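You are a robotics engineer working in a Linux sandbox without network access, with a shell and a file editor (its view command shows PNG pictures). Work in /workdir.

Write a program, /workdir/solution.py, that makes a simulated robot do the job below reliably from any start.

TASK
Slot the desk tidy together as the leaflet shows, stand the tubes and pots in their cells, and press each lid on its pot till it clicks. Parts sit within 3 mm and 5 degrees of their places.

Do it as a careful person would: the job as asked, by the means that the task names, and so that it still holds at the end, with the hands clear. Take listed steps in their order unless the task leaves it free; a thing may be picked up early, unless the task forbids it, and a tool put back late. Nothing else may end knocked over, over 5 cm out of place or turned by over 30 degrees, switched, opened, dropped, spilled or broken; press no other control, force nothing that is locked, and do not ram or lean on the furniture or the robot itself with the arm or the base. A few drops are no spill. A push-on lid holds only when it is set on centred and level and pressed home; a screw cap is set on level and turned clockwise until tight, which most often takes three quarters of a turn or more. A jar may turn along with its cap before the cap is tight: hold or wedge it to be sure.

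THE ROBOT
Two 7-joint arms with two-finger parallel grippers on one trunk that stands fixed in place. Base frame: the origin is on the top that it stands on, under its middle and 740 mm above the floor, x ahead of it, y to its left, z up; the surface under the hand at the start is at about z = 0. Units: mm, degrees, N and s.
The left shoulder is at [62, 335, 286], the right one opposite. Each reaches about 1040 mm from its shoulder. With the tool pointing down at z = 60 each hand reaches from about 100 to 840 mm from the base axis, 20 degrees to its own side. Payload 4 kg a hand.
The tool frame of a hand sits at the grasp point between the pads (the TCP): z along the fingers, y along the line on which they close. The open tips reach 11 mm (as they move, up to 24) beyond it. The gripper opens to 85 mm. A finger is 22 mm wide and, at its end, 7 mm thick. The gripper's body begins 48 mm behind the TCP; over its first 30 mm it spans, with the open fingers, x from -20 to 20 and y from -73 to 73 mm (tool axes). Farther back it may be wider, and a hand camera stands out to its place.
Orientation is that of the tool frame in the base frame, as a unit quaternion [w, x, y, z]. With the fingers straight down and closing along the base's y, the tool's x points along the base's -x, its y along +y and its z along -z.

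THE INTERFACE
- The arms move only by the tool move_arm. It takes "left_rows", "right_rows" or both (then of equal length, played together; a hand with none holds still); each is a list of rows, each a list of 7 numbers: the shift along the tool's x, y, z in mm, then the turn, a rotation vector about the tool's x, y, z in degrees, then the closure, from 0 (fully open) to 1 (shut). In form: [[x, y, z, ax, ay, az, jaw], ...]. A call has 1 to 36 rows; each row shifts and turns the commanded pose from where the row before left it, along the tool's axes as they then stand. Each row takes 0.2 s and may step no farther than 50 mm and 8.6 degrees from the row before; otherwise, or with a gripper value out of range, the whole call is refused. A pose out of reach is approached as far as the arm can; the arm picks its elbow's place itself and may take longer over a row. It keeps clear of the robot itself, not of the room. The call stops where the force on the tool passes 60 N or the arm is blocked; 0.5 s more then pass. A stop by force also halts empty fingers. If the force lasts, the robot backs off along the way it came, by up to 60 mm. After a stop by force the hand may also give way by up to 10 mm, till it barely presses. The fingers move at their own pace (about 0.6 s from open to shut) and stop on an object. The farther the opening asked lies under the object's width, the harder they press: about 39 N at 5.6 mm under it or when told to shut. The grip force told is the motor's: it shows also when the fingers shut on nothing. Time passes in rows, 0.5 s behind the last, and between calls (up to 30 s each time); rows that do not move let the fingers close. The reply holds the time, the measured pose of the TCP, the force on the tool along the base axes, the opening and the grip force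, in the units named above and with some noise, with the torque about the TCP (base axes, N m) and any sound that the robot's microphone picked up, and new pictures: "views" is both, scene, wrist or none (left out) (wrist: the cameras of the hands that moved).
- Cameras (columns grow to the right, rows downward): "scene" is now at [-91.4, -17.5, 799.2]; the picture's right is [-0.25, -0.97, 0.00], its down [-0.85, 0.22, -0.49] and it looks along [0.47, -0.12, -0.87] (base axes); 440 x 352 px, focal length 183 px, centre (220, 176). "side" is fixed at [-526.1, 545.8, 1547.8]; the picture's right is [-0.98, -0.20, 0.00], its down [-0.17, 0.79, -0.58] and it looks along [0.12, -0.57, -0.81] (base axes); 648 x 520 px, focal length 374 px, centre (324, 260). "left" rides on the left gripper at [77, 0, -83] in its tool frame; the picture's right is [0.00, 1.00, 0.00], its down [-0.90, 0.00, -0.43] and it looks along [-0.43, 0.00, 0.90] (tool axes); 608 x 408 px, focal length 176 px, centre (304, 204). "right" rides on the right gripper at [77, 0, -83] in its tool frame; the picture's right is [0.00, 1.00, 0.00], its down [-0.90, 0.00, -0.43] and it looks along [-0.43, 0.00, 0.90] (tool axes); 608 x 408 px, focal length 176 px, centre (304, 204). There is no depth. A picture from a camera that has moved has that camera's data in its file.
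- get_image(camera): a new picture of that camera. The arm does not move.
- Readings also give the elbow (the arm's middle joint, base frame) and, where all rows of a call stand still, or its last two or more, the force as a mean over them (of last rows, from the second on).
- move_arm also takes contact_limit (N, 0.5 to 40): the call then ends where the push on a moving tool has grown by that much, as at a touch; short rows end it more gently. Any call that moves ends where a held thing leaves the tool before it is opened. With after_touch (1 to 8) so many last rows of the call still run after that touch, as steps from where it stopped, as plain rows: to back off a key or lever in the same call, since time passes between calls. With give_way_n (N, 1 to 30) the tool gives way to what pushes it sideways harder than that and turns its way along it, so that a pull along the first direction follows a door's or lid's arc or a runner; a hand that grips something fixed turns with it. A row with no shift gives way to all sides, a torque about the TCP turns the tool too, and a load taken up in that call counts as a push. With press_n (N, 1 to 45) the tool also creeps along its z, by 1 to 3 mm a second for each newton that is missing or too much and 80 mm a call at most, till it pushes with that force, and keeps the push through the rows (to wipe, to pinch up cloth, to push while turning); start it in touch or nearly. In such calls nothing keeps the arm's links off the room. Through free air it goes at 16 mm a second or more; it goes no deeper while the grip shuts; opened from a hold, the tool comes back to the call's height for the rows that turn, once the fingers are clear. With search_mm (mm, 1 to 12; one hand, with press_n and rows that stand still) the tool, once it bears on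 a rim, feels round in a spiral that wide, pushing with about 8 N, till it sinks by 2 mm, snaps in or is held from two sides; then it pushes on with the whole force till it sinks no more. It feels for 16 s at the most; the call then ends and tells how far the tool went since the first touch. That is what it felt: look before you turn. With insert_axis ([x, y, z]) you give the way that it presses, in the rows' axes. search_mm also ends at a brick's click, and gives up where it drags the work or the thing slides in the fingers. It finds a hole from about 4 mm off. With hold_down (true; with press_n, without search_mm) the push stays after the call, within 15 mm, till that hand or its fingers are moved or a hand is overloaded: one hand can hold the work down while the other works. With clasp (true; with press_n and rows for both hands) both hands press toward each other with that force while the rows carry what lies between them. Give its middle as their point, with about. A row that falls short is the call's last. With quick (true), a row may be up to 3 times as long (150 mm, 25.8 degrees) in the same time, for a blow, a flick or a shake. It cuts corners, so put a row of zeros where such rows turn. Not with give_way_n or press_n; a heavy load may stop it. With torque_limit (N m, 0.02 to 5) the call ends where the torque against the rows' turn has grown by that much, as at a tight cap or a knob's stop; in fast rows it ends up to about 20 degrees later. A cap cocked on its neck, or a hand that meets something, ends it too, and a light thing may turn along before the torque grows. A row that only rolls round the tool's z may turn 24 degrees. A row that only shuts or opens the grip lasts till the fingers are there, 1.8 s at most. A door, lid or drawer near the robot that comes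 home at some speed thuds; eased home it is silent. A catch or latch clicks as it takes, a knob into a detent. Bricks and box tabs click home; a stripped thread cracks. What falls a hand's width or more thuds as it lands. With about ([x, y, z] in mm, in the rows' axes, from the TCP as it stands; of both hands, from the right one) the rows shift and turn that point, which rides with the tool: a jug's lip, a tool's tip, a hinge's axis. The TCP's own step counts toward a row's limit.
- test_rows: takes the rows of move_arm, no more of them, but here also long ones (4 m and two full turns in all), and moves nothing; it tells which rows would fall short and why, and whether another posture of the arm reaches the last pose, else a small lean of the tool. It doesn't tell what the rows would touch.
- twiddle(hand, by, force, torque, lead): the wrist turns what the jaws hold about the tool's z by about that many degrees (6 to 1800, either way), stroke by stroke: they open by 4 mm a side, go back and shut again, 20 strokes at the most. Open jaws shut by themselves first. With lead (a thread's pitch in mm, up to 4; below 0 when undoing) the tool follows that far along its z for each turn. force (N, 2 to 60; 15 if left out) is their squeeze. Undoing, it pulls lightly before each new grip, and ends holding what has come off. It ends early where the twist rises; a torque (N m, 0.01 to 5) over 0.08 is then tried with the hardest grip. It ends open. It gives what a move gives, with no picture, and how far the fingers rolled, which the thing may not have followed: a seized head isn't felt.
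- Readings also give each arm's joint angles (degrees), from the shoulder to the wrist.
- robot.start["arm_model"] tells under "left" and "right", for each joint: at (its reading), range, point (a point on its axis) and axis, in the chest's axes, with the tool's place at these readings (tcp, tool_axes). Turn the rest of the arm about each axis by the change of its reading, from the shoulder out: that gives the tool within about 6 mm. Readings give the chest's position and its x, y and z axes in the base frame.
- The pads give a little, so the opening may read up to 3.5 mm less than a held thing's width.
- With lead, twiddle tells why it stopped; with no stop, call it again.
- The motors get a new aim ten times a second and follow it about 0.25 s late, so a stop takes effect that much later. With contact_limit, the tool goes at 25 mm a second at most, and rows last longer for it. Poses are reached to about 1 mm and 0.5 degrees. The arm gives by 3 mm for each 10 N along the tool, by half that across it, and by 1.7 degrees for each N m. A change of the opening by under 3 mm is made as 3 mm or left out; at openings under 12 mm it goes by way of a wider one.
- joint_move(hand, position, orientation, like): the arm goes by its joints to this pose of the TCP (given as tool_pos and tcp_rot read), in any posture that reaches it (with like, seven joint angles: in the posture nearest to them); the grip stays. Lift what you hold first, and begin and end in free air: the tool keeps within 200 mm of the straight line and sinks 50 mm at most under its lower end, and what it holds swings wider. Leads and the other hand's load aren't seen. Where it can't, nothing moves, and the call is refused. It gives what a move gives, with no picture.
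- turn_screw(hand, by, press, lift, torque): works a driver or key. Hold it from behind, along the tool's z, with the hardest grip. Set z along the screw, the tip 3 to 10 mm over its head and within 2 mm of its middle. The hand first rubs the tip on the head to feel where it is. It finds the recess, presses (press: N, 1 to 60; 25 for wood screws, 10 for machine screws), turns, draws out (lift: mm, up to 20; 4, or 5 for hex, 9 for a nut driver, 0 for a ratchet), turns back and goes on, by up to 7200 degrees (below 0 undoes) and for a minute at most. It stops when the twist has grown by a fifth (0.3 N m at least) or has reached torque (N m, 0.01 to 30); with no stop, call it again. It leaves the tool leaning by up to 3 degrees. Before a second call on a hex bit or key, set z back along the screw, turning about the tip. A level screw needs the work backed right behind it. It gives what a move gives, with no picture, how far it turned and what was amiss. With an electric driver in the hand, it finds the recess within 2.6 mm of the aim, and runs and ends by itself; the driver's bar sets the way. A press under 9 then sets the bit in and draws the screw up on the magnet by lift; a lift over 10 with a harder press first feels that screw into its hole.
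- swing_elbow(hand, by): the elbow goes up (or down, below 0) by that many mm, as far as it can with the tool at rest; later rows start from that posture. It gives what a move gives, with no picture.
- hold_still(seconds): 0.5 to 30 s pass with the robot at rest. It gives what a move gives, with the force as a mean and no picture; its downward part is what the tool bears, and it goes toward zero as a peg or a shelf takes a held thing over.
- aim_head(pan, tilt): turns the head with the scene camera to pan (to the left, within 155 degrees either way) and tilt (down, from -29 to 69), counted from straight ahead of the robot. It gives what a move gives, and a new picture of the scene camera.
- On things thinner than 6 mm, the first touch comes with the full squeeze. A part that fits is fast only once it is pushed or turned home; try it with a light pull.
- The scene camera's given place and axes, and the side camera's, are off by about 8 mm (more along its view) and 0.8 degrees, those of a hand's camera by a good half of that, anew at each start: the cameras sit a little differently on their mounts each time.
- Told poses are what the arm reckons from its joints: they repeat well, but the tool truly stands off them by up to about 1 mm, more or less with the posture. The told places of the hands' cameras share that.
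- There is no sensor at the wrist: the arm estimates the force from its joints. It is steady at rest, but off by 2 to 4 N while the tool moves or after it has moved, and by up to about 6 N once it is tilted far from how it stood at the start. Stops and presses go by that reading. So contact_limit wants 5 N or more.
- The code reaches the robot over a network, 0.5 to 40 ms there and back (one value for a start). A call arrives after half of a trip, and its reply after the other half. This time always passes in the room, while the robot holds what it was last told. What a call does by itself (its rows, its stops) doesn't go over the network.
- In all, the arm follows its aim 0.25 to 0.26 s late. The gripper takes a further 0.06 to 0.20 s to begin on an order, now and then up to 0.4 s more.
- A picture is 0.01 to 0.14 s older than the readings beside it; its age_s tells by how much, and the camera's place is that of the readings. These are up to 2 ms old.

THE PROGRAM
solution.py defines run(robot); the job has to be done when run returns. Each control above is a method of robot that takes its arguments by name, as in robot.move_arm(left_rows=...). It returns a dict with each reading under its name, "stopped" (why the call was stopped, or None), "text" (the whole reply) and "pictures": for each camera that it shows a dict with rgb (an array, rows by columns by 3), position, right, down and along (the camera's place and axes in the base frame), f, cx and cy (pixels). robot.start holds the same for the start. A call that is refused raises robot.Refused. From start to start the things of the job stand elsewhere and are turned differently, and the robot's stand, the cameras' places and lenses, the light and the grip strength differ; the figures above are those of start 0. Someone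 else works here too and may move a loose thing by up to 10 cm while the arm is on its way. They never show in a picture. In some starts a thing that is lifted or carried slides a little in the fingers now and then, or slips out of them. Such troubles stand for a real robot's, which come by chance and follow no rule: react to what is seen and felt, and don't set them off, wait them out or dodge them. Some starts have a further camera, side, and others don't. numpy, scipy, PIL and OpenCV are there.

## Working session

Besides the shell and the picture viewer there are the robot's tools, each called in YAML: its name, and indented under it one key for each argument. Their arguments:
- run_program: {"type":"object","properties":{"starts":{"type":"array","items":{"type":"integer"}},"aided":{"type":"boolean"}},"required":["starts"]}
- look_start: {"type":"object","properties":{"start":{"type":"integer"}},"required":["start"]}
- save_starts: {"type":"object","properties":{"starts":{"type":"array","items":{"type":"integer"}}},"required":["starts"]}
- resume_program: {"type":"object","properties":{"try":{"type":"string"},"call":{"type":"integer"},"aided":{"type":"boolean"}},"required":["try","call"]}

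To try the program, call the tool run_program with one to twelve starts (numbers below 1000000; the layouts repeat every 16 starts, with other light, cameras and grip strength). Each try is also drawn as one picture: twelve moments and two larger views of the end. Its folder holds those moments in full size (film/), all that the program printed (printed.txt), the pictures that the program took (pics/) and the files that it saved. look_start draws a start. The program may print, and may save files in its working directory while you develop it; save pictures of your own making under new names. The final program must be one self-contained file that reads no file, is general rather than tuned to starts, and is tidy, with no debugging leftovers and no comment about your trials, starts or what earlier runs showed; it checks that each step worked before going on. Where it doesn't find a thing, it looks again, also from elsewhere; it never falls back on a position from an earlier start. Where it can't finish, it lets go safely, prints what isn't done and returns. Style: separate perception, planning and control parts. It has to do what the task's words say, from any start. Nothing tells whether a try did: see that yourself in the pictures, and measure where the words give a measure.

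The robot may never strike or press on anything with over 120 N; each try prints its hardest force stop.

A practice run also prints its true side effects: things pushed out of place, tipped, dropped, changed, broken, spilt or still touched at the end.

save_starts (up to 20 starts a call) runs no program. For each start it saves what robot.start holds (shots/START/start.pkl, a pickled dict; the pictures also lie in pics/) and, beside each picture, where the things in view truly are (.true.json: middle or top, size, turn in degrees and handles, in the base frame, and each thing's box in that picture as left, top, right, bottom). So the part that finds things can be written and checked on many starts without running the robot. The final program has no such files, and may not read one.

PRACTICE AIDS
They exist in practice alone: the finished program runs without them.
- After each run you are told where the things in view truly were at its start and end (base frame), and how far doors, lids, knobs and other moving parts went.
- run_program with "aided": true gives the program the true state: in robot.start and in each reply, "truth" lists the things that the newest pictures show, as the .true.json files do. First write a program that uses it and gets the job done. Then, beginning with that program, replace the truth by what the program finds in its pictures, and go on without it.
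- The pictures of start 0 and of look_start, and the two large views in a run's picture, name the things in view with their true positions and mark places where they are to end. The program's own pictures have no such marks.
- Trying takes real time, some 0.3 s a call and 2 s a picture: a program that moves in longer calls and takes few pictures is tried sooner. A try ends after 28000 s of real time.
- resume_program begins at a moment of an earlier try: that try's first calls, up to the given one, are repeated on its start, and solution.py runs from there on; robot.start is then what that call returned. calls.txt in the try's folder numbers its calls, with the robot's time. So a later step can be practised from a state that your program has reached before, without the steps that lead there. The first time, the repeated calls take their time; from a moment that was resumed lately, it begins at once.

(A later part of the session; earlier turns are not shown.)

```bash
cd /workdir/dev; ls; wc -l src/*; cat build.sh final.sh ed.py
```

```text
a.py
b.py
build.sh
cal0.py
dd.py
drops.py
dv.py
e.py
e1.py
e2.py
e3.py
e4.py
e5.py
e6.py
e7.py
e8.py
e9.py
ed.py
fallback_016.py
final.sh
g1.py
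g2.py
g3.py
lg.sh
lint.py
log.txt
mk_survey.py
mont.py
pr.sh
rec.py
resume.py
short.py
sm.sh
src
src_pre_tidy
sv.py
sy.py
t.py
t2.py
t3.py
tplan.py
vt.py
xlib.py
   155 src/00_head.py
    29 src/05_robot.py
   201 src/10_kit.py
   245 src/20_view.py
    53 src/22_search.py
   123 src/25_base.py
   115 src/26_parts.py
   276 src/27_fallen.py
    61 src/28_held.py
   488 src/35_plan.py
   175 src/40_arm.py
   730 src/50_job.py
  2651 total
#!/bin/bash
cd /workdir; cat dev/src/*.py "$@" > solution.py; python3 -c "import ast;ast.parse(open('solution.py').read())" && wc -l solution.py
#!/bin/bash
cd /workdir; cat dev/src/*.py | grep -v '^ *note(' > solution.py; python3 -c "import ast;ast.parse(open('solution.py').read())" && wc -l solution.py; python3 -m pyflakes solution.py 2>/dev/null
S='/workdir/dev/src/'
import glob
def sub(f,a,b,n=1):
    f=glob.glob(S+f+'*')[0] if not f.startswith('/') else f
    s=open(f).read(); assert s.count(a)>=1,(f,a); assert n==0 or s.count(a)==1,('many',f,a); open(f,'w').write(s.replace(a,b))
def cut(f,a,b,new=''):
    """replace from the start of a up to (not including) b"""
    f=glob.glob(S+f+'*')[0] if not f.startswith('/') else f
    s=open(f).read(); assert s.count(a)==1,(f,a,s.count(a)); i=s.index(a); j=len(s) if b is None else s.index(b,i+1); open(f,'w').write(s[:i]+new+s[j:])
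```

```bash
cd /workdir/dev; cat src/35_plan*
```

```text
# ======================================================================================
# Planning: grips
# ======================================================================================

TALLEST = BASE_TOP + max(tube.height for tube in TUBES)
LOOKING_HEIGHT = TALLEST + 40.0
SWINGING_HEIGHT = TALLEST + 100.0
CARRYING_HEIGHT = TALLEST + 135.0
COLUMN_RADIUS = 72.0
UPRIGHT = 10.0
DEEPEST = 34.0


def robot_outline(arms):
    """Points on the robot's post and on the columns of its arms."""
    plate = [[x, y, 115.0] for x in (-70, 0, 40, 70) for y in (-22, 0, 22)]
    pole = [circle(22.0, z, 10) + [10.0 - 0.146 * (z - 110.0), 0.0, 0.0] for z in range(110, 600, 30)]
    columns = [circle(COLUMN_RADIUS, z, 16) + [*arm.shoulder[:2], 0.0] for arm in arms for z in range(20, 380, 30)]
    return np.concatenate([plate, circle(42.0, 80.0), *pole, *columns])


def backdrop(scene):
    """Points on the wall, and on the leaflets that lean against it behind the slotted panels."""
    wall = [[WALL, y, z] for y in range(-700, 700, 20) for z in range(0, 500, 25)]
    leaflets = [[LEAFLET_FOOT + back, y, LEAFLET_SLOPE * back]
                for back in range(0, 200, 10) for span in LEAFLET_SPANS for y in np.linspace(*span, 30)]
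    return scene.racks[RACKS[1]].apply(wall + leaflets)


def clearance(tool, opening, points):
    """How near the hand comes to any of the points; below zero it overlaps them."""
    local = tool.local(points)
    local = local[(np.abs(local[:, :2]).max(1) < 125.0) & (local[:, 2] < 50.0)]
    boxes = np.concatenate([gripper_boxes(opening), CAMERA_AND_WRIST])
    outside = np.abs(local[:, None] - boxes.mean(1)) - np.abs(boxes[:, 1] - boxes[:, 0]) / 2
    distance = np.linalg.norm(np.maximum(outside, 0.0), axis=-1) + np.minimum(outside.max(-1), 0.0)
    return distance.min(initial=30.0)


def approach_opening(part):
    return part.width + (10.0 if isinstance(part, Panel) else 14.0)


def gripping_opening(part):
    return part.width - 4.0 if isinstance(part, Cup) else 0.0


def release_opening(part):
    return part.width + (5.0 if isinstance(part, Cup) else 7.0)


def grasps(part):
    """The ways to hold the part by its top, cheapest first: (cost, the tool's pose in the part's frame)."""
    def hold(top, depth, heading=0.0, lean=0.0, along=0.0):
        reach = tip_reach(part.width) * math.cos(math.radians(lean)) + 7.0 * math.sin(math.radians(lean))
        return pointing_down([0.0, along, top - depth + reach], heading, lean)

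    if isinstance(part, Panel):
        ways = [(0.9 * (DEEPEST - depth) + 0.5 * abs(along) + 3.0 * (heading < 0),
                 hold(part.top(along), depth, heading, 0.0, along))
                for depth in (DEEPEST, 27.0, 20.0, 14.0, 9.0) for heading in (90.0, -90.0)
                for along in (0, -12, 12, -28, 28, -44, 44) if depth < part.top(along) - 13.0]
    else:
        depths = (12.0,) if isinstance(part, Lid) else (DEEPEST, 27.0, 20.0, 15.0, 11.5)
        ways = [(0.4 * lean + 0.4 * (depths[0] - depth), hold(part.height, depth, 0.0, lean))
                for depth in depths for lean in (0.0, 12.0, 24.0, 34.0)]
    return [(cost - min(map(first, ways)), grasp) for cost, grasp in sorted(ways, key=first)]


def between_pads(part, grasp):
    """A grasp as it is once the pads have centred the part and squared it up."""
    if not isinstance(part, Panel):
        return Pose(grasp.pos * [1, 0, 1], grasp.rot)
    squared = shortest_turn(grasp.rot[:, 1], [np.sign(grasp.rot[0, 1]), 0.0, 0.0])
    return Pose(grasp.pos * [0, 1, 1], squared @ grasp.rot)


@dataclass
class Plan:
    """Which arm holds a part how, and how the part's frame is spun where it is taken and where it is put."""
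    arm: object
    grasp: Pose
    spin_from: float
    spin_to: float
    cost: float


AWKWARD = 35.0
CRAMPED = 90.0


def pose_cost(arm, tool, opening, points=np.zeros((0, 3))):
    """How awkward it is to come down to this pose: over CRAMPED where the hand meets things, infinite out of reach."""
    low, high = arm.posture(tool), arm.posture(tool.at_height(max(tool.pos[2], CARRYING_HEIGHT)))
    if low is None or high is None or max(abs(low[5]), abs(high[5])) > 112.0:
        return math.inf
    if abs(low[6]) > 158.0 or abs(low[6] + wrap(arm.roll(tool) - low[6])) > 166.0:
        return math.inf
    room = clearance(tool, opening, points)
    strain = max(0.0, 45.0 - high[3]) + max(0.0, low[3] - 130.0) + max(0.0, abs(low[6]) - 140.0)
    crossing = max(0.0, 220.0 - np.linalg.norm((tool.pos - arm.other_shoulder)[:2]))
    return 0.4 * strain + 0.08 * crossing + (40.0 / (room + 0.7) if room > 0.0 else 60.0 - 30.0 * room)


def obstacles(part, scene, arms):
    """Points on all that the hand must keep off, but for the table and the trays."""
    others = [pose.apply(other.outline()[::1 + 2 * (share < 1.0)] * [1.0, 1.0, share])
              for other, pose in scene.poses(but=[part]).items()
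              for share in ((1.0,) if isinstance(other, Lid) else (1.0, 0.75, 0.5, 0.25, 0.0))]
    return np.concatenate([robot_outline(arms), backdrop(scene), *others, *scene.bumps])


def near(points, place):
    return points[np.linalg.norm(points[:, :2] - place[:2], axis=1) < 330.0]


def floor(scene, place, radius=200.0, step=7.0):
    """Points on the table and on the trays round a place."""
    grid = around(place, radius, step)
    points = np.c_[grid.x.ravel(), grid.y.ravel(), np.zeros(grid.x.size)]
    for tray in scene.trays():
        points[Solid(tray).hides(np.array([*place[:2], 1e6]), points + UP), 2] = BASE_TOP
    return points


def best_plan(part, pose, target, points, arms, working, surcharge=lambda arm, grasp: 0.0):
    """The best way to take the part from a pose to the target pose; None if there is none."""
    ends = [(pose, approach_opening(part), near(points, pose.pos)),
            (target, release_opening(part), near(points, target.pos))]
    spins = np.array([0.0] if isinstance(part, Panel) else np.arange(0.0, 360.0, 10.0))
    best = Plan(None, None, 0.0, 0.0, math.inf)
    for cost, grasp in grasps(part):
        for arm in arms if cost < best.cost else []:
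            costs, rolls = [], []
            for place, opening, things in ends:
                tools = [spun(place, spin) @ grasp for spin in spins]
                costs.append(np.array([pose_cost(arm, tool, opening, things) for tool in tools]))
                rolls.append(np.array([arm.roll(tool) for tool in tools]))
            total = (cost + surcharge(arm, grasp) + 5.0 * (arm is not working) + costs[0][:, None] + costs[1]
                     + 0.01 * (np.abs(rolls[0][:, None] - rolls[1]) + np.abs(rolls[0][:, None] - arm.joints[6])))
            if total.min() < best.cost:
                best = Plan(arm, grasp, *spins[list(np.unravel_index(total.argmin(), total.shape))], total.min())
    return best if best.arm else None


def astride(panel, pose, grasp):
    """Where the finger tips just straddle a leaning panel's top edge, turned as for a grasp once it stands up."""
    along, axes = grasp.pos[1], (panel.stood_up(pose) @ grasp).rot
    edge = pose.apply([0.0, along, panel.top(along) - 4.0])
    return Pose(edge, axes) @ level(0.0, 0.0, 4.5 - tip_reach(approach_opening(panel)))


def plan_taking(part, scene, arms, working):
    """How to take a part by its top from where it is to its place; None if it has fallen so that this can't be done."""
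    pose, target, points = scene.poses()[part], scene.base @ part.home, obstacles(part, scene, arms)
    if pose.tilt < UPRIGHT:
        return best_plan(part, pose, target, points, arms, working)
    if isinstance(part, Panel) and pose.tilt < 62.0:
        points = np.r_[points, floor(scene, pose.pos)]
        plan = best_plan(part, part.stood_up(pose), target, points, arms, working,
                         lambda arm, grasp: pose_cost(arm, astride(part, pose, grasp), approach_opening(part), points))
        return plan if plan and plan.cost < 2 * CRAMPED else None
    return None


# ======================================================================================
# Planning: fallen parts
# ======================================================================================

@dataclass
class Pinch:
    """A grip across a fallen part, and the pose that the part is then brought to."""
    arm: object
    tool: Pose
    width: float
    goal: Pose
    cost: float


def edge_grips(panel, pose):
    """Grips across a lying panel, from edge to edge: (the tool's pose, the width)."""
    lengthwise = pose.rot @ unit(np.array([0.0, 1.0, panel.slope / 2]))
    closing = unit(np.cross(UP, lengthwise))
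    for along, side in itertools.product(np.arange(-4, 5) * 17.5, (1.0, -1.0)):
        if 0.0 <= along * side < panel.half_length - 15.0:
            axes = np.array([side * lengthwise, -side * closing, np.cross(closing, lengthwise)]).T
            corners = [[x, along, z] for x in (-BOARD / 2, BOARD / 2) for z in (0.0, panel.top(along))]
            section = pose.apply(corners) @ axes
            width = np.ptp(section[:, 1]) + 11.0 * panel.slope
            middle = [*section.mean(0)[:2], section[:, 2].max() + 0.5 - tip_reach(width)]
            yield Pose(axes @ middle, axes), width


def hand_points(tool, opening):
    """Points all through a hand."""
    shares = np.array(list(itertools.product(np.linspace(0.0, 1.0, 4), repeat=3)))
    boxes = np.concatenate([gripper_boxes(opening), CAMERA_AND_WRIST])
    return tool.apply((boxes[:, :1] + shares * (boxes[:, 1:] - boxes[:, :1])).reshape(-1, 3))


MEETING_PLACE = np.array([400.0, 0.0, 250.0])


def steepness(pose):
    """How far from flat a panel lies."""
    return math.degrees(math.acos(min(1.0, abs(pose.rot[2, 0]))))


def plan_passing(panel, pose, holding, width, taker, scene, points):
    """How the taker grips a panel that the other hand holds out by its edges; None if there is no room for that."""
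    other_hand = np.concatenate([hand_points(holding, width) + [shift, 0.0, 0.0] for shift in (-5.0, 5.0)])
    plan = best_plan(panel, pose, scene.base @ panel.home, np.r_[points, other_hand], [taker], taker)
    return plan if plan and plan.cost < CRAMPED else None


def plan_handover(panel, scene, arms):
    """How one hand picks a lying panel up by its edges and holds it out, top edge first, to the other."""
    pose, points = scene.loose[panel], obstacles(panel, scene, arms)
    pinches = []
    for (tool, width), (giver, taker) in itertools.product(edge_grips(panel, pose), (arms, arms[::-1])):
        rolled = turn([45.0 * giver.mirror, 0.0, 0.0]) @ about_z(90.0 * upper_face(pose) * giver.mirror)
        meeting = Pose(MEETING_PLACE, rolled)
        holding = meeting @ pose.inverse() @ tool
        cost = (pose_cost(giver, tool, width + 11.0, near(points, pose.pos)) + pose_cost(giver, holding, width)
                + 1.5 * max(0.0, steepness(pose) - 20.0))
        if cost < min((pinch.cost for pinch in pinches), default=CRAMPED):
            plan = plan_passing(panel, meeting, holding, width, taker, scene, points)
            if plan:
                pinches.append(Pinch(giver, tool, width, meeting, cost + 0.4 * plan.cost))
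    return min(pinches, key=by_cost, default=None)


def poses_beside(panel, pose, taker):
    """Poses from which the taker sees the under face of a held-out panel, clear of its top edge."""
    below = -upper_face(pose)
    ways = [[pose @ pointing_down([below * aside, 0.0, panel.height + 50.0], heading) for aside in (120.0, 70.0)]
            for heading in (90.0, -90.0)]
    return min(ways, key=lambda tools: pose_cost(taker, tools[1], FULL_OPENING))


def showing_pose():
    """Where a hand holds a panel up for the other to look at."""
    return pointing_down(MEETING_PLACE + 30.0 * UP, 180.0)


def poses_facing(place, arm):
    """Poses from which the arm sees the face of a panel that is held up at a place."""
    return [viewpoint(arm, place, -90.0 * arm.mirror + aside, 35.0, 270.0) for aside in (-20.0, 20.0)]


@dataclass
class Drag:
    """Where the shut fingers come down, on a fallen panel's face or behind its end, and how they shift it."""
    arm: object
    tool: Pose
    shift: np.ndarray
    on_face: bool
    cost: float


def pulls(panel, pose, arms, points):
    """The ways to shift a fallen panel by bearing on its upper face, which slips where that slopes."""
    presses, downhill = [], upper_face(pose) * pose.rot[:, 0]
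    for arm, along, share, heading in itertools.product(arms, (0, -25, 25), (0.5, 0.3, 0.7), range(0, 360, 30)):
        spot = pose.apply([upper_face(pose) * BOARD / 2, along, share * panel.top(along)])
        tool = pointing_down(spot + tip_reach(0.0) * UP, heading)
        presses.append((pose_cost(arm, tool, 0.0, points) + 0.1 * abs(along) + 20.0 * abs(share - 0.5), arm, tool))
    cost, arm, tool = min(presses, key=first)
    for way, length in itertools.product(circle(1.0, 0.0, 12), (25.0, 45.0, 70.0, 100.0)):
        if steepness(pose) < 35.0 or downhill @ way > 0.3:
            slip = 2.0 * max(0.0, steepness(pose) - 10.0) * (1.0 - unit(downhill[:2]) @ way[:2])
            arrival = pose_cost(arm, tool.shifted(length * way), 0.0, points)
            yield Drag(arm, tool, length * way, True, cost + arrival + slip)


def pushes(panel, pose, arms, points):
    """The ways to shift a fallen panel lengthwise by pushing at one of its ends."""
    for side, length in itertools.product((1.0, -1.0), (55.0, 90.0, 125.0, 160.0)):
        way, end, ways = side * unit(pose.rot[:, 1] * [1, 1, 0]), -side * panel.half_length, []
        for arm, share, spin in itertools.product(arms, (0.2, 0.35, 0.5, 0.65, 0.8), (90.0, -90.0)):
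            spot = pose.apply([0.0, end, share * panel.top(end)])
            tool = pointing_down(spot - 20.0 * way + (tip_reach(0.0) - 3.0) * UP, bearing(way) + spin)
            cost = max(pose_cost(arm, tool.shifted(gone * way), 0.0, points) for gone in np.linspace(0.0, length, 5))
            ways.append(Drag(arm, tool, length * way, False, cost + 20.0 * abs(share - 0.5)))
        yield min(ways, key=by_cost)


def plan_drag(panel, scene, arms):
    """How to shift a fallen panel so that it comes to lie flat, with room for the fingers at its edges."""
    pose, points = scene.loose[panel], near(obstacles(panel, scene, arms), scene.loose[panel].pos)
    lowest = min(BASE_TOP, pose.apply(panel.corners())[:, 2].min())
    flat, all_points = panel.laid_flat(pose, lowest + BOARD / 2), np.r_[points, floor(scene, pose.pos)]
    things = all_points[all_points[:, 2] > max(lowest + 6.0, min(BASE_TOP + 1.0, pose.apply(panel.middle)[2]))]

    def swept(moved):
        _, y, z = moved.local(things).T
        return np.sum((np.abs(y) < panel.half_length + 2.0) & (z > -2.0) & (z < panel.top(y) + 2.0))

    def outcome(shift):
        moved = flat.shifted(shift)
        pinch = min(pose_cost(arm, tool, width + 20.0, points) for tool, width in edge_grips(panel, moved) for arm in arms)
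        return (pinch + 0.15 * np.linalg.norm(shift) + 4.0 * swept(moved) + swept(flat.shifted(shift / 2))
                + 0.04 * apart(moved, level(*MEETING_PLACE)))

    drags = [replace(drag, cost=drag.cost + outcome(drag.shift))
             for drag in (*pulls(panel, pose, arms, points), *pushes(panel, pose, arms, all_points))]
    note('drags', drags)
    return min((drag for drag in drags if drag.cost < 3 * CRAMPED), key=by_cost, default=None)


def cross_grips(part, pose, scene, arms, points):
    """Grips across a fallen cup or lid: (cost, arm, the tool's pose, how far it leans toward the part's top)."""
    toward_top, width = bearing(pose.rot[:, 2]), 2 * CUP_RADIUS
    centres = pose.apply([part.filling().mean(0), *[(part.height - 16.0) * UP] * isinstance(part, Cup)])
    things = np.r_[near(points, centres[0]), floor(scene, centres[0], 150.0, 10.0)]
    for arm, centre, lean, side, deep in itertools.product(arms, centres, range(-15, 61, 15), (1, -1), (10.0, 4.0)):
        tool = pointing_down(centre, toward_top + 90.0 + 90.0 * side, side * lean)
        tool = tool @ level(0.0, 0.0, deep - tip_reach(width))
        yield pose_cost(arm, tool, width + 11.0, things) + 10.0 - deep, arm, tool, lean


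def free_stands(places, scene, points):
    """Those of the places that have room for a cup on the bare table, each with the points on what is round it."""
    for place in places:
        things = np.r_[near(points, place), floor(scene, place, 150.0, 10.0)]
        if np.all((things[:, 2] < 1.0) | (np.linalg.norm((things - place)[:, :2], axis=1) > CUP_RADIUS + 8.0)):
            yield place * [1, 1, 0], things


def plan_standing_up(part, places, scene, arms):
    """How to grip a fallen cup or lid and set it down at a free one of the places, turned as far up as can be."""
    pose, points = scene.loose[part], obstacles(part, scene, arms)
    toward_top, width = bearing(pose.rot[:, 2]), 2 * CUP_RADIUS
    stands, grips = list(free_stands(places, scene, points))[-4:], cross_grips(part, pose, scene, arms, points)
    best = Pinch(None, None, width, None, 2 * CRAMPED)
    for (cost, arm, tool, lean), end_lean in itertools.product(sorted(grips, key=first), (45.0, 60.0, 75.0)):
        turned = min(pose.tilt, lean + end_lean)
        cost += 0.2 * end_lean + 1.5 * (pose.tilt - turned)
        for (place, things), spin in itertools.product(stands, range(0, 360, 20)) if cost < best.cost else []:
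            axes = about_z(spin) @ turn(about_z(toward_top) @ [0.0, -turned, 0.0]) @ pose.rot
            goal = Pose(place - (part.corners() @ axes.T)[:, 2].min() * UP, axes)
            total = cost + pose_cost(arm, goal @ pose.inverse() @ tool, width + 9.0, things)
            if total < best.cost:
                best = Pinch(arm, tool, width, goal, total)
    return best if best.arm else None


# ======================================================================================
# Planning: ways and viewpoints
# ======================================================================================

def straight(start, goal, step=40.0, spin=None):
    """Poses along the straight way to the goal; `spin` is the turn about the vertical on the way."""
    spin = wrap(goal.heading - start.heading) if spin is None else spin
    rest = turn_vector((about_z(spin) @ start.rot).T @ goal.rot)
    way, angle = np.linalg.norm(goal.pos - start.pos), abs(spin) + np.linalg.norm(rest)
    count = max(1, math.ceil(way / step), math.ceil(angle / 8.4))
    return [Pose(start.pos + share * (goal.pos - start.pos), about_z(share * spin) @ start.rot @ turn(share * rest))
            for share in np.arange(1, count + 1) / count]


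def kept_off(arm, tool):
    """The pose moved to where the hand can turn freely: within reach, and off the post and the arms' columns."""
    for _ in range(3):
        wrist, longest = arm.wrist(tool), 0.975 * (arm.upper_arm + arm.forearm)
        beyond = np.linalg.norm(wrist[:2]) - math.sqrt(max(0.0, longest ** 2 - wrist[2] ** 2))
        tool = tool.shifted(-max(0.0, beyond) * unit(wrist * [1, 1, 0]))
        for centre, radius in ((np.zeros(2), 150.0), (arm.shoulder[:2], 210.0), (arm.other_shoulder[:2], 175.0)):
            way = tool.pos[:2] - centre
            tool = tool.shifted(np.r_[unit(way) * max(0.0, radius - np.linalg.norm(way)), 0.0])
    return tool


def route(arm, goal, height):
    """Rows that go up to the height at least, across without overrunning the last joint, and down to the goal.

    For a wide turn the fingers point straight down, so that the wrist doesn't swing out."""
    start, end = (pose.at_height(max(pose.pos[2], height)) for pose in (arm.aim, goal))
    roll = arm.roll(end) - arm.joints[6] - wrap(arm.roll(start) - arm.joints[6])
    spin = wrap(arm.way(end) - arm.way(start)) - arm.mirror * roll
    begin, finish = (kept_off(arm, pointing_down(pose.pos, pose.heading) if abs(spin) > 45.0 else pose)
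                     for pose in (start, end))
    poses = [arm.aim]
    for pose in [start, begin, *(kept_off(arm, pose) for pose in straight(begin, finish, spin=spin)), end, goal]:
        step = poses[-1].inverse() @ pose
        if np.linalg.norm(step.pos) > 0.01 or np.linalg.norm(turn_vector(step.rot)) > 0.01:
            poses += straight(poses[-1], pose, 45.0)
        if (pose is start or pose is end) and abs(pose.pos[2] - (arm.aim if pose is start else goal).pos[2]) > 20.0:
            poses.append(pose)
    return poses[1:] or [goal]


def viewpoint(arm, target, heading, lean=0.0, distance=250.0, aside=0.0):
    """A tool pose from which the camera has the target in clear view."""
    tool = pointing_down(np.zeros(3), heading, lean)
    sight = about_z(heading) @ turn([0.0, -lean - 15.0, 0.0]) @ -UP
    tool = tool.shifted(target - distance * sight - tool.rot @ CAMERA_MOUNT.pos + aside * tool.rot[:, 1])
    tool = kept_off(arm, tool.at_height(max(tool.pos[2], LOOKING_HEIGHT)))
    return tool if abs(arm.roll(tool)) < 160.0 else viewpoint(arm, target, heading + 15.0, lean, distance, aside)


def overhead(arm, target):
    """A tool pose that has the camera straight above the target, with the wrist turned little."""
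    def above(heading):
        tool = pointing_down([*target[:2], max(LOOKING_HEIGHT, target[2] + 70.0)], heading)
        return tool.shifted(-CAMERA_MOUNT.pos[0] * tool.rot[:, 0])

    def cost(tool):
        roll = arm.roll(tool)
        return 4.0 * apart(tool, kept_off(arm, tool)) + abs(roll - arm.joints[6]) + 10.0 * max(0.0, abs(roll) - 150.0)

    return kept_off(arm, min((above(arm.aim.heading + spin) for spin in range(0, 360, 15)), key=cost))


def ring_poses(arm, place, points):
    """Poses that show a place aslant from four sides and from above, as far as the arm can get there."""
    def candidates(side, radii):
        for radius, heading in itertools.product(radii, np.arange(0.0, 360.0, 20.0)):
            eye = place * [1, 1, 0] + about_z(side) @ [radius, 0.0, 0.0]
            tool = pointing_down(eye + (LOOKING_HEIGHT + 35.0) * UP, heading)
            tool = tool.shifted(-CAMERA_MOUNT.pos[0] * tool.rot[:, 0])
            cost, in_view = pose_cost(arm, tool, FULL_OPENING, points), -50.0 < (eye - place) @ tool.rot[:, 0] < 110.0
            if in_view and apart(tool, kept_off(arm, tool)) < 1.0 and cost < 15.0:
                yield cost - 0.2 * radius + 0.03 * abs(arm.roll(tool) - arm.joints[6]), tool

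    nearest = bearing(arm.aim.pos - place) // 90 * 90
    stations = [(nearest + 90.0 * quarter, (185.0, 130.0, 75.0)) for quarter in range(4)] + [(0.0, (0.0,))]
    return [min(found, key=first)[1] for station in stations for found in [list(candidates(*station))] if found]


def in_turn(arm, poses):
    """The poses in the order that turns the wrist least."""
    return sorted(poses, key=arm.roll, reverse=bool(arm.joints[6] > 0))


def calibration_poses(arm, base):
    """Poses that show the base from all round."""
    way = bearing(base.pos - arm.shoulder)
    poses = [viewpoint(arm, base.apply(BASE_TOP * UP), way + heading, lean, distance, aside)
             for heading, lean, distance, aside in ((60, 0, 280, -60), (75, -12, 240, 60), (150, 10, 260, 60),
                                                    (170, -10, 240, -60), (240, 0, 240, 30), (300, 0, 240, -30))]
    return in_turn(arm, poses)


def overview_poses(arm, place, distance):
    """Poses that show a place from three sides, as far as the arm reaches them."""
    way = bearing(place - arm.shoulder)
    poses = [viewpoint(arm, place, way + heading, 0.0, distance) for heading in (90.0, 180.0, 270.0)]
    return in_turn(arm, [pose for pose in poses if arm.posture(pose) is not None])


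def tilt_in(panel, hold, aside, beyond):
    """A sloping panel's way into its groove, which is hardly longer than it, as poses in the base's frame.

    It has three legs: one lower corner dips in first, slides to the groove's end, and the rest is let down after it."""
    end = -1.0 if hold.taken.heading > 0 else 1.0
    u = panel.home.pos[0] + aside

    def corner_at(v, z, pitch):
        return Pose([u, end * v, z], turn([-end * pitch, 0.0, 0.0])) @ level(0.0, -end * panel.half_length, 0.0)

    near, far = panel.half_length - 3.5, panel.half_length + 0.9 + beyond
    dip = [corner_at(near, z, 4.0) for z in np.linspace(BASE_TOP + 3.0, BASE_TOP - 5.0, 5)]
    slide = [corner_at(v, BASE_TOP - 5.0, 4.0) for v in np.linspace(near, far, 5)]
    let_down = [corner_at(far + 1.2 * share, BASE_TOP - 5.0, 4.0 - 4.0 * share) for share in np.arange(1, 7) / 6]
    sink = [corner_at(far + 1.2, z, 0.0) for z in np.linspace(BASE_TOP - 6.5, GROOVE_FLOOR - 3.5, 5)]
    return dip, slide, let_down + sink


def entry_height(part):
    """How far above its place a part is still free of the tidy."""
    if isinstance(part, Panel):
        return part.height + 5.0
    return 14.0 if isinstance(part, Lid) else 70.0 if part in TUBES else 56.0


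def survey_poses(arm):
    """Two high poses that show the arm's half of the table."""
    if arm.side == "left":
        return [pointing_down([250, 60, 380], 90), pointing_down([400, 150, 380], 180)]
    return [pointing_down([400, -270, 380], 180), pointing_down([220, -170, 380], 270)]


def parking_pose(arm):
    """A pose that keeps the arm out of the other's way."""
    return pointing_down([330, 480, 360], 170) if arm.side == "left" else pointing_down([330, -500, 360], 190)
```

```bash
cd /workdir/dev; sed -n 1,400p src/50_job*
```

```text
# ======================================================================================
# Control: the job
# ======================================================================================

class Stuck(Exception):
    """The job can't be finished."""


class Baffled(Stuck):
    """A part can't be got hold of as things stand."""


SURE = 0.28
FAINT = 0.08
CENTRED = 1.2


class Scout:
    """Moves the hands' cameras about and keeps the scene up to date.

    `strayed` tells where the parts that have gone astray were last, `stands` where a part can be put back.
    While it isn't `thorough`, it gives up soon on a part that is hard to find or to get at."""

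    def __init__(self, robot):
        self.arms = [Arm(robot, "right"), Arm(robot, "left")]
        self.scene = Scene()
        self.strayed = {}
        self.stands = {}
        self.thorough = False

    @property
    def hold(self):
        return self.arm.hold

    def use(self, arm):
        """Goes on with this arm, once the other has made way; with None, both make way."""
        for other in self.arms:
            if other is not arm and apart(other.aim, parking_pose(other)) > 50.0:
                self.arm = other
                self.go(parking_pose(other))
        self.arm = arm

    def use_for(self, place):
        """Takes the arm that is well placed to look at a place."""
        def cost(arm):
            return abs(np.linalg.norm((arm.shoulder - place)[:2]) - 430.0) - 120.0 * (arm is self.arm)

        self.use(min(self.arms, key=cost))

    def go(self, goal, height=LOOKING_HEIGHT):
        stopped = self.arm.travel(goal, height)
        for arm in self.arms:
            arm.check_hold(self.arm.reply)
        if stopped:
            raise Stuck(f"the {self.arm.side} arm didn't get through ({stopped})")

    def views_from(self, poses):
        views = []
        for pose in poses:
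            self.arm.travel(pose, LOOKING_HEIGHT)
            views.append(self.arm.look())
        return views

    def overview(self, place, distance):
        """Views of a place from three sides, from high up."""
        self.arm.asked = FULL_OPENING
        return self.views_from(overview_poses(self.arm, place, distance))

    def look_round(self, place):
        """Views of a place from all round, in which the known things near it are looked at again."""
        self.use_for(place)
        self.arm.asked = FULL_OPENING
        views = self.views_from(ring_poses(self.arm, place, obstacles(None, self.scene, self.arms)))
        scene = self.scene
        if np.linalg.norm(scene.base.pos - place) < 200.0:
            self.locate_tidy(views)
        for part, pose in list(scene.loose.items()):
            if np.linalg.norm(pose.pos - place) < 130.0 and part not in self.strayed:
                blockers = scene.solids(but=[part])
                if isinstance(part, Panel):
                    fit = fit_standing_panel(views, part, scene.seat(part), blockers)
                else:
                    fit = fit_round(views, part, pose, blockers)
                note('neighbour', part, fit, pose)
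                if fit.share() > 0.3:
                    scene.loose[part] = fit.pose
        return views

    def survey(self):
        """Finds the base, sets each hand's camera true on it, and finds the parts."""
        self.arms[1].swing_to(parking_pose(self.arms[1]))
        self.arms[0].swing_to(survey_poses(self.arms[0])[0])
        views = []
        for arm in self.arms:
            self.use(arm)
            own = self.views_from(survey_poses(arm))
            self.set_camera_true(own)
            for view in own:
                view.remount(arm.mount)
            views += own
        for rack in RACKS:
            self.locate_rack(rack, views)
        for parts in (TUBES + POTS, LIDS):
            self.locate_round(parts, views)
        self.stands = dict(self.scene.loose)

    def set_camera_true(self, views):
        """Finds the base and, from close views of it, how the camera sits on the hand."""
        for _ in range(3):
            base = max((find_bare_base(view) for view in views), key=Fit.count)
            if base.share() > 0.6 and base.count() > 150:
                close_views = self.views_from(calibration_poses(self.arm, base.pose))
                mount, fit = calibrate(close_views, base.pose)
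                note('calibrated', mount, fit)
                if fit.share() > 0.7 and front_redness(close_views, fit.pose) > 0.1:
                    self.arm.mount, self.scene.base = mount, fit.pose
                    return
            views = self.overview(np.array([250.0, 0.0, 0.0]), 420.0)
        raise Stuck("the base was not found")

    def locate_rack(self, rack, views):
        """Enters a rack and its panels in the scene, once a close look has left no doubt which way round it stands."""
        for distance in (240.0, 280.0, 320.0):
            place = find_rack(views, rack, self.scene.base)
            self.use_for(place.pos)
            views = self.overview(place.pos, distance)
            fit, other_way = fit_rack_both_ways(views, rack, place)
            note('rack', rack, fit, other_way)
            if fit.count(FLUTES) > max(40.0, 1.3 * other_way.count(FLUTES)) and fit.share() > 0.3:
                self.scene.racks[rack] = fit.pose
                self.scene.loose.update({panel: self.scene.seat(panel) for panel in rack.panels})
                return
            views += self.overview(MEETING_PLACE * [1, 1, 0], 380.0)
        raise Stuck(f"the {rack.name} was not found")

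    def locate_round(self, parts, views):
        """Enters cups or lids in the scene, the plainest first, so that none of them is taken for another."""
        def sighting_of(part):
            return find_round(views, part, Area(*TABLE), self.scene)

        for part in sorted(parts, key=lambda part: -sighting_of(part).sureness):
            sighting = sighting_of(part)
            note('found', part, sighting)
            if sighting.sureness > SURE:
                self.scene.loose[part] = sighting.pose
            else:
                with contextlib.suppress(Baffled):
                    self.search_for(part, sighting.pose.pos if sighting.pose else MEETING_PLACE)

    def locate_tidy(self, views, blockers=(), trifle=0.0):
        """Brings the base's pose up to date, unless it has shifted by less than a trifle."""
        scene = self.scene
        fit = follow_tidy(views, scene, blockers)
        note('track', self, fit)
        if fit.share() < 0.42:
            moved = find_tidy(views, scene, blockers)
            note('refound', self, moved)
            fit = moved if moved.share() > max(0.45, fit.share() + 0.12) else fit
        if fit.share() > 0.33 and fit.count() > 25 and apart(fit.pose, scene.base) >= trifle:
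            scene.base = fit_tidy(views, scene, fit.pose, blockers, (2, 2), grid_only=True).pose

    def spot(self, part, views, place):
        """The likeliest pose that the views show for a missing part."""
        grounds = [] if isinstance(part, Panel) else [(Area(*TABLE), 0.0), (around(place, 150.0), BASE_TOP)]
        if isinstance(part, Lid):
            grounds.append((around(place, 150.0), BASE_TOP + part.pot.height - PLUG / 3))
        sightings = [find_round(views, part, area, self.scene, z) for area, z in grounds]
        if all(sighting.sureness < 2 * SURE for sighting in sightings):
            sightings.append(find_any_way(views, part, self.scene, place, 150.0))
        best = max(sightings, key=by_sureness)
        if isinstance(part, Cup) and best.pose:
            best.pose = right_way_up(views, part, best.pose, self.strayed[part], self.scene)
        return best

    def search_near(self, part, place):
        """The likeliest sighting of a part round a place; a sign of it off to the side is followed up."""
        for _ in range(2):
            views = self.look_round(place)
            if len(views) < 2:
                break
            sighting = self.spot(part, views, place)
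            note('searched', self, part, sighting, place)
            if sighting.sureness > SURE / 2:
                sign = sighting.pose.apply(part.middle) * [1, 1, 0]
            else:
                sign = place if isinstance(part, Panel) else likely_place(views, part, self.scene)
            if np.linalg.norm(sign - place) < 70.0:
                return sighting
            place = sign
        return Sighting(0.0, None)

    def search_for(self, part, last):
        """Looks for a part round the place where it last was, and then all over the table."""
        self.scene.loose.pop(part, None)
        self.scene.fitted.pop(part, None)
        self.strayed[part] = last = last * [1, 1, 0]
        places = [np.array([x, y, 0.0]) for x in (220.0, 440.0) for y in (-300.0, -60.0, 180.0) if self.thorough]
        best = Sighting(SURE / 2 if self.thorough else SURE, None)
        for place in sorted([last, *places], key=lambda place: np.linalg.norm(place - last)):
            best = max(best, self.search_near(part, place), key=by_sureness)
            if best.sureness > 1.3 * SURE:
                break
        if not best.pose:
            raise Baffled(f"the {part.name} was not found")
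        self.note_found(part, best.pose)

    def note_found(self, part, pose):
        """Enters a part that was missing in the scene."""
        scene = self.scene
        self.strayed[part] = pose.apply(part.middle)
        if isinstance(part, Panel) and pose.tilt < 12.0:
            if np.linalg.norm(pose.pos - scene.base.apply(part.home.pos)) < 2.5:
                scene.fitted[part] = part.home
                return
            if np.linalg.norm(pose.pos - scene.seat(part).pos) < 2.5:
                pose = scene.seat(part)
                del self.strayed[part]
        elif pose.tilt < UPRIGHT:
            pose = level(*pose.pos[:2], pose.pos[2] if pose.pos[2] > 5.0 else 0.0)
        scene.loose[part] = pose

    def sight(self, part, views):
        """A loose part's pose about where it was (None if it is gone), and how far its top leans aside."""
        scene, was = self.scene, self.scene.loose[part]
        if not isinstance(part, Panel):
            sighting = sight_round(views, part, was, scene.solids(but=[part]))
            if sighting.sureness <= SURE:
                sighting = max(sighting, find_round(views, part, around(was.pos, 130.0), scene), key=by_sureness)
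            note('confirm', part, sighting)
            enough = FAINT if apart(sighting.pose, was) < 4.0 else SURE
            return sighting.pose if sighting.sureness > enough else None, 0.0
        rack = next(rack for rack in RACKS if part in rack.panels)
        fit = fit_rack(views, rack, scene.racks[rack], [panel for panel in rack.panels if panel in scene.loose])
        seat = fit.pose @ rack.seat(part) if fit.share() > 0.4 else scene.seat(part)
        own = fit_standing_panel(views, part, seat)
        note('confirm', part, fit, own)
        return seat if own.share() > 0.25 else None, top_offset(part, own.pose, seat)

    def track(self, trifle=0.0):
        """Looks how the held part sits in the fingers, and where the tidy is."""
        view = self.arm.look()
        if self.hold:
            self.hold.update(view)
        self.locate_tidy([view], [self.hold.solid(view.tool)] if self.hold else [], trifle)
        return view

    def inspect(self, part):
        """Looks straight down on a fitted part.  Returns its pose in the base's frame; None if it isn't there."""
        scene = self.scene
        self.go(overhead(self.arm, (scene.base @ part.home).apply(part.height * UP)))
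        views = [self.track()]
        guess, blockers = scene.base @ part.home, scene.solids(but=[part])
        if isinstance(part, Panel):
            fit = fit_standing_panel(views, part, guess, blockers)
        else:
            fit = fit_round(views, part, guess, blockers, (6, 3, 2))
            scene.play = measure_play(views, scene)
        pose = scene.base.inverse() @ fit.pose
        note('inspect', self, part, fit, pose)
        return pose if fit.share() > 0.4 else None


class Handler(Scout):
    """Takes parts into a hand, however they stand or lie, and sets them down."""

    def reach(self, goal, way_out):
        """Brings the fingers to the goal, the last bit against the way out.  Returns whether nothing was in the way."""
        above = goal.shifted((DEEPEST + 8.0) * way_out)
        self.go(above)
        self.arm.settle(above, 0.4)
        return not self.arm.guide(above, straight(above, goal, 5.0), contact_limit=8.0)

    def withdraw(self, opening, way_out=UP):
        """Opens the fingers and draws back."""
        arm = self.arm
        arm.hold = None
        arm.grip(min(opening, FULL_OPENING))
        arm.move(arm.aim.shifted((DEEPEST + 8.0) * way_out), 10.0)
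        arm.move(arm.aim.at_height(max(arm.aim.pos[2], LOOKING_HEIGHT + 20.0)))

    def give_up_grip(self, opening, way_out):
        """Draws back from a grip that has failed, and keeps later grips off that spot."""
        note('missed', self)
        self.scene.bumps.append(self.arm.tips)
        self.withdraw(opening, way_out)

    def grip_top(self, part, pose):
        """Shuts the fingers on the top of a part.  Returns whether they hold it."""
        arm = self.arm
        arm.grip(gripping_opening(part))
        note('grip', self)
        if abs(arm.opening - part.width) < 2.5:
            taken = between_pads(part, pose.inverse() @ arm.pose)
            arm.hold = Hold(part, arm.opening, taken, taken, arm.look() if isinstance(part, Panel) else None)
        return bool(arm.hold)

    def take_standing(self, part, plan, vouched):
        """Grips a part by its top, after a look whether it is still there.  Returns whether that worked.

        Where earlier looks have vouched for its place, one poor view doesn't count against them."""
        scene, planned_at = self.scene, self.scene.loose[part]
        self.use(plan.arm)
        arm = self.arm
        arm.asked = approach_opening(part)
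        tool = spun(planned_at, plan.spin_from) @ plan.grasp
        self.go(tool.at_height(max(LOOKING_HEIGHT, planned_at.pos[2] + 150.0)))
        views = [arm.look()]
        seen, aside = self.sight(part, views)
        seen = seen or (planned_at if vouched else None)
        if not seen:
            self.search_for(part, planned_at.pos)
            return False
        scene.loose[part] = seen
        if apart(seen, planned_at) > 8.0:
            return False
        pose = spun(seen, plan.spin_from)
        arm.asked = opening = approach_opening(part) + 2.0 * max(0.0, aside - 1.0)
        clear = self.reach(pose @ plan.grasp, UP)
        still, _ = self.sight(part, [*views[:isinstance(part, Panel)], arm.look()])
        if clear and (apart(still, seen) < 4.0 if still else vouched) and self.grip_top(part, pose):
            self.lift_off(part)
            return True
        self.give_up_grip(opening, UP)
        self.search_for(part, seen.pos)
        return False

    def take_leaning(self, panel, plan):
        """Straddles a strayed panel's top edge, swings it upright and grips it.  Returns whether that worked."""
        pose = self.scene.loose[panel]
        self.use(plan.arm)
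        arm, start, goal = self.arm, astride(panel, pose, plan.grasp), panel.stood_up(pose) @ plan.grasp
        arm.asked = approach_opening(panel)
        self.reach(start, -start.rot[:, 2])
        note('astride', self, start.pos)
        if np.linalg.norm(arm.pose.pos - start.pos) < 4.5:
            above = goal @ level(0.0, 0.0, min(0.0, goal.local(start.pos)[2]))
            arm.follow(straight(arm.aim, above, 4.0) + straight(above, goal, 5.0), contact_limit=10.0)
            note('righted', self, goal.pos)
            if apart(arm.pose, goal) < 6.0 and self.grip_top(panel, panel.stood_up(pose)):
                self.lift_off(panel)
                return True
        self.give_up_grip(approach_opening(panel), -start.rot[:, 2])
        self.search_for(panel, pose.apply(panel.middle))
        return False

    def lift_off(self, part):
        del self.scene.loose[part]
        self.arm.move(self.arm.aim.shifted(15.0 * UP), 5.0)

    def check_grip(self):
        """Holds a panel up, so that the other hand's camera can tell how it sits in the fingers."""
        holder, hold = self.arm, self.hold
        self.go(showing_pose(), self.carrying_height())
        reference = holder.look()
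        hold.update(reference)
        guess = hold.pose(holder.pose)
        self.arm, = (arm for arm in self.arms if arm is not holder)
        self.arm.asked = FULL_OPENING
        fit = fit_held_by_top(self.views_from(poses_facing(guess.apply(hold.part.middle), self.arm)), hold.part, guess)
        self.use(holder)
        note('checked', self, hold.part, fit, guess)
        if fit.share() > 0.6:
            grasp = between_pads(hold.part, fit.pose.inverse() @ reference.tool)
            holder.hold = Hold(hold.part, hold.opening, grasp, grasp, reference)

    def pinch(self, part, pinch):
        """Grips a fallen part across its width and lifts it a little.  Returns whether that worked."""
        self.use(pinch.arm)
        arm, way_out, opening = self.arm, -pinch.tool.rot[:, 2], min(FULL_OPENING, pinch.width + 11.0)
        arm.asked = opening
        if not self.reach(pinch.tool, way_out) and np.linalg.norm(arm.pose.pos - pinch.tool.pos) > 3.0:
            arm.move(pinch.tool, 4.0, contact_limit=8.0)
        note('pinching', self, pinch)
        if np.linalg.norm(arm.pose.pos - pinch.tool.pos) < 3.5:
            arm.grip(pinch.width - 9.0)
            note('pinched', self, pinch)
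            if abs(arm.opening - pinch.width) < 6.0:
                grasp = self.scene.loose[part].inverse() @ arm.pose
                arm.hold = Hold(part, arm.opening, grasp, grasp)
                self.lift_off(part)
                return True
        self.give_up_grip(opening, way_out)
        self.search_for(part, pinch.tool.pos)
        return False

    def drag(self, panel, drag):
        """Shifts a fallen panel with the shut fingers, and looks where it has got to."""
        self.use(drag.arm)
        arm, middle = self.arm, self.scene.loose[panel].apply(panel.middle)
        arm.asked = 0.0
        if drag.on_face:
            self.reach(drag.tool.shifted(-8.0 * UP), UP)
            arm.move(arm.aim.shifted(drag.shift), 4.0, press_n=7.0)
        elif not self.reach(drag.tool, UP) or arm.move(arm.aim.shifted(drag.shift), 5.0, contact_limit=10.0):
            self.scene.bumps.append(arm.tips)
        note('dragged', self)
        self.withdraw(0.0)
        self.search_for(panel, middle + arm.pose.pos - drag.tool.pos)
```

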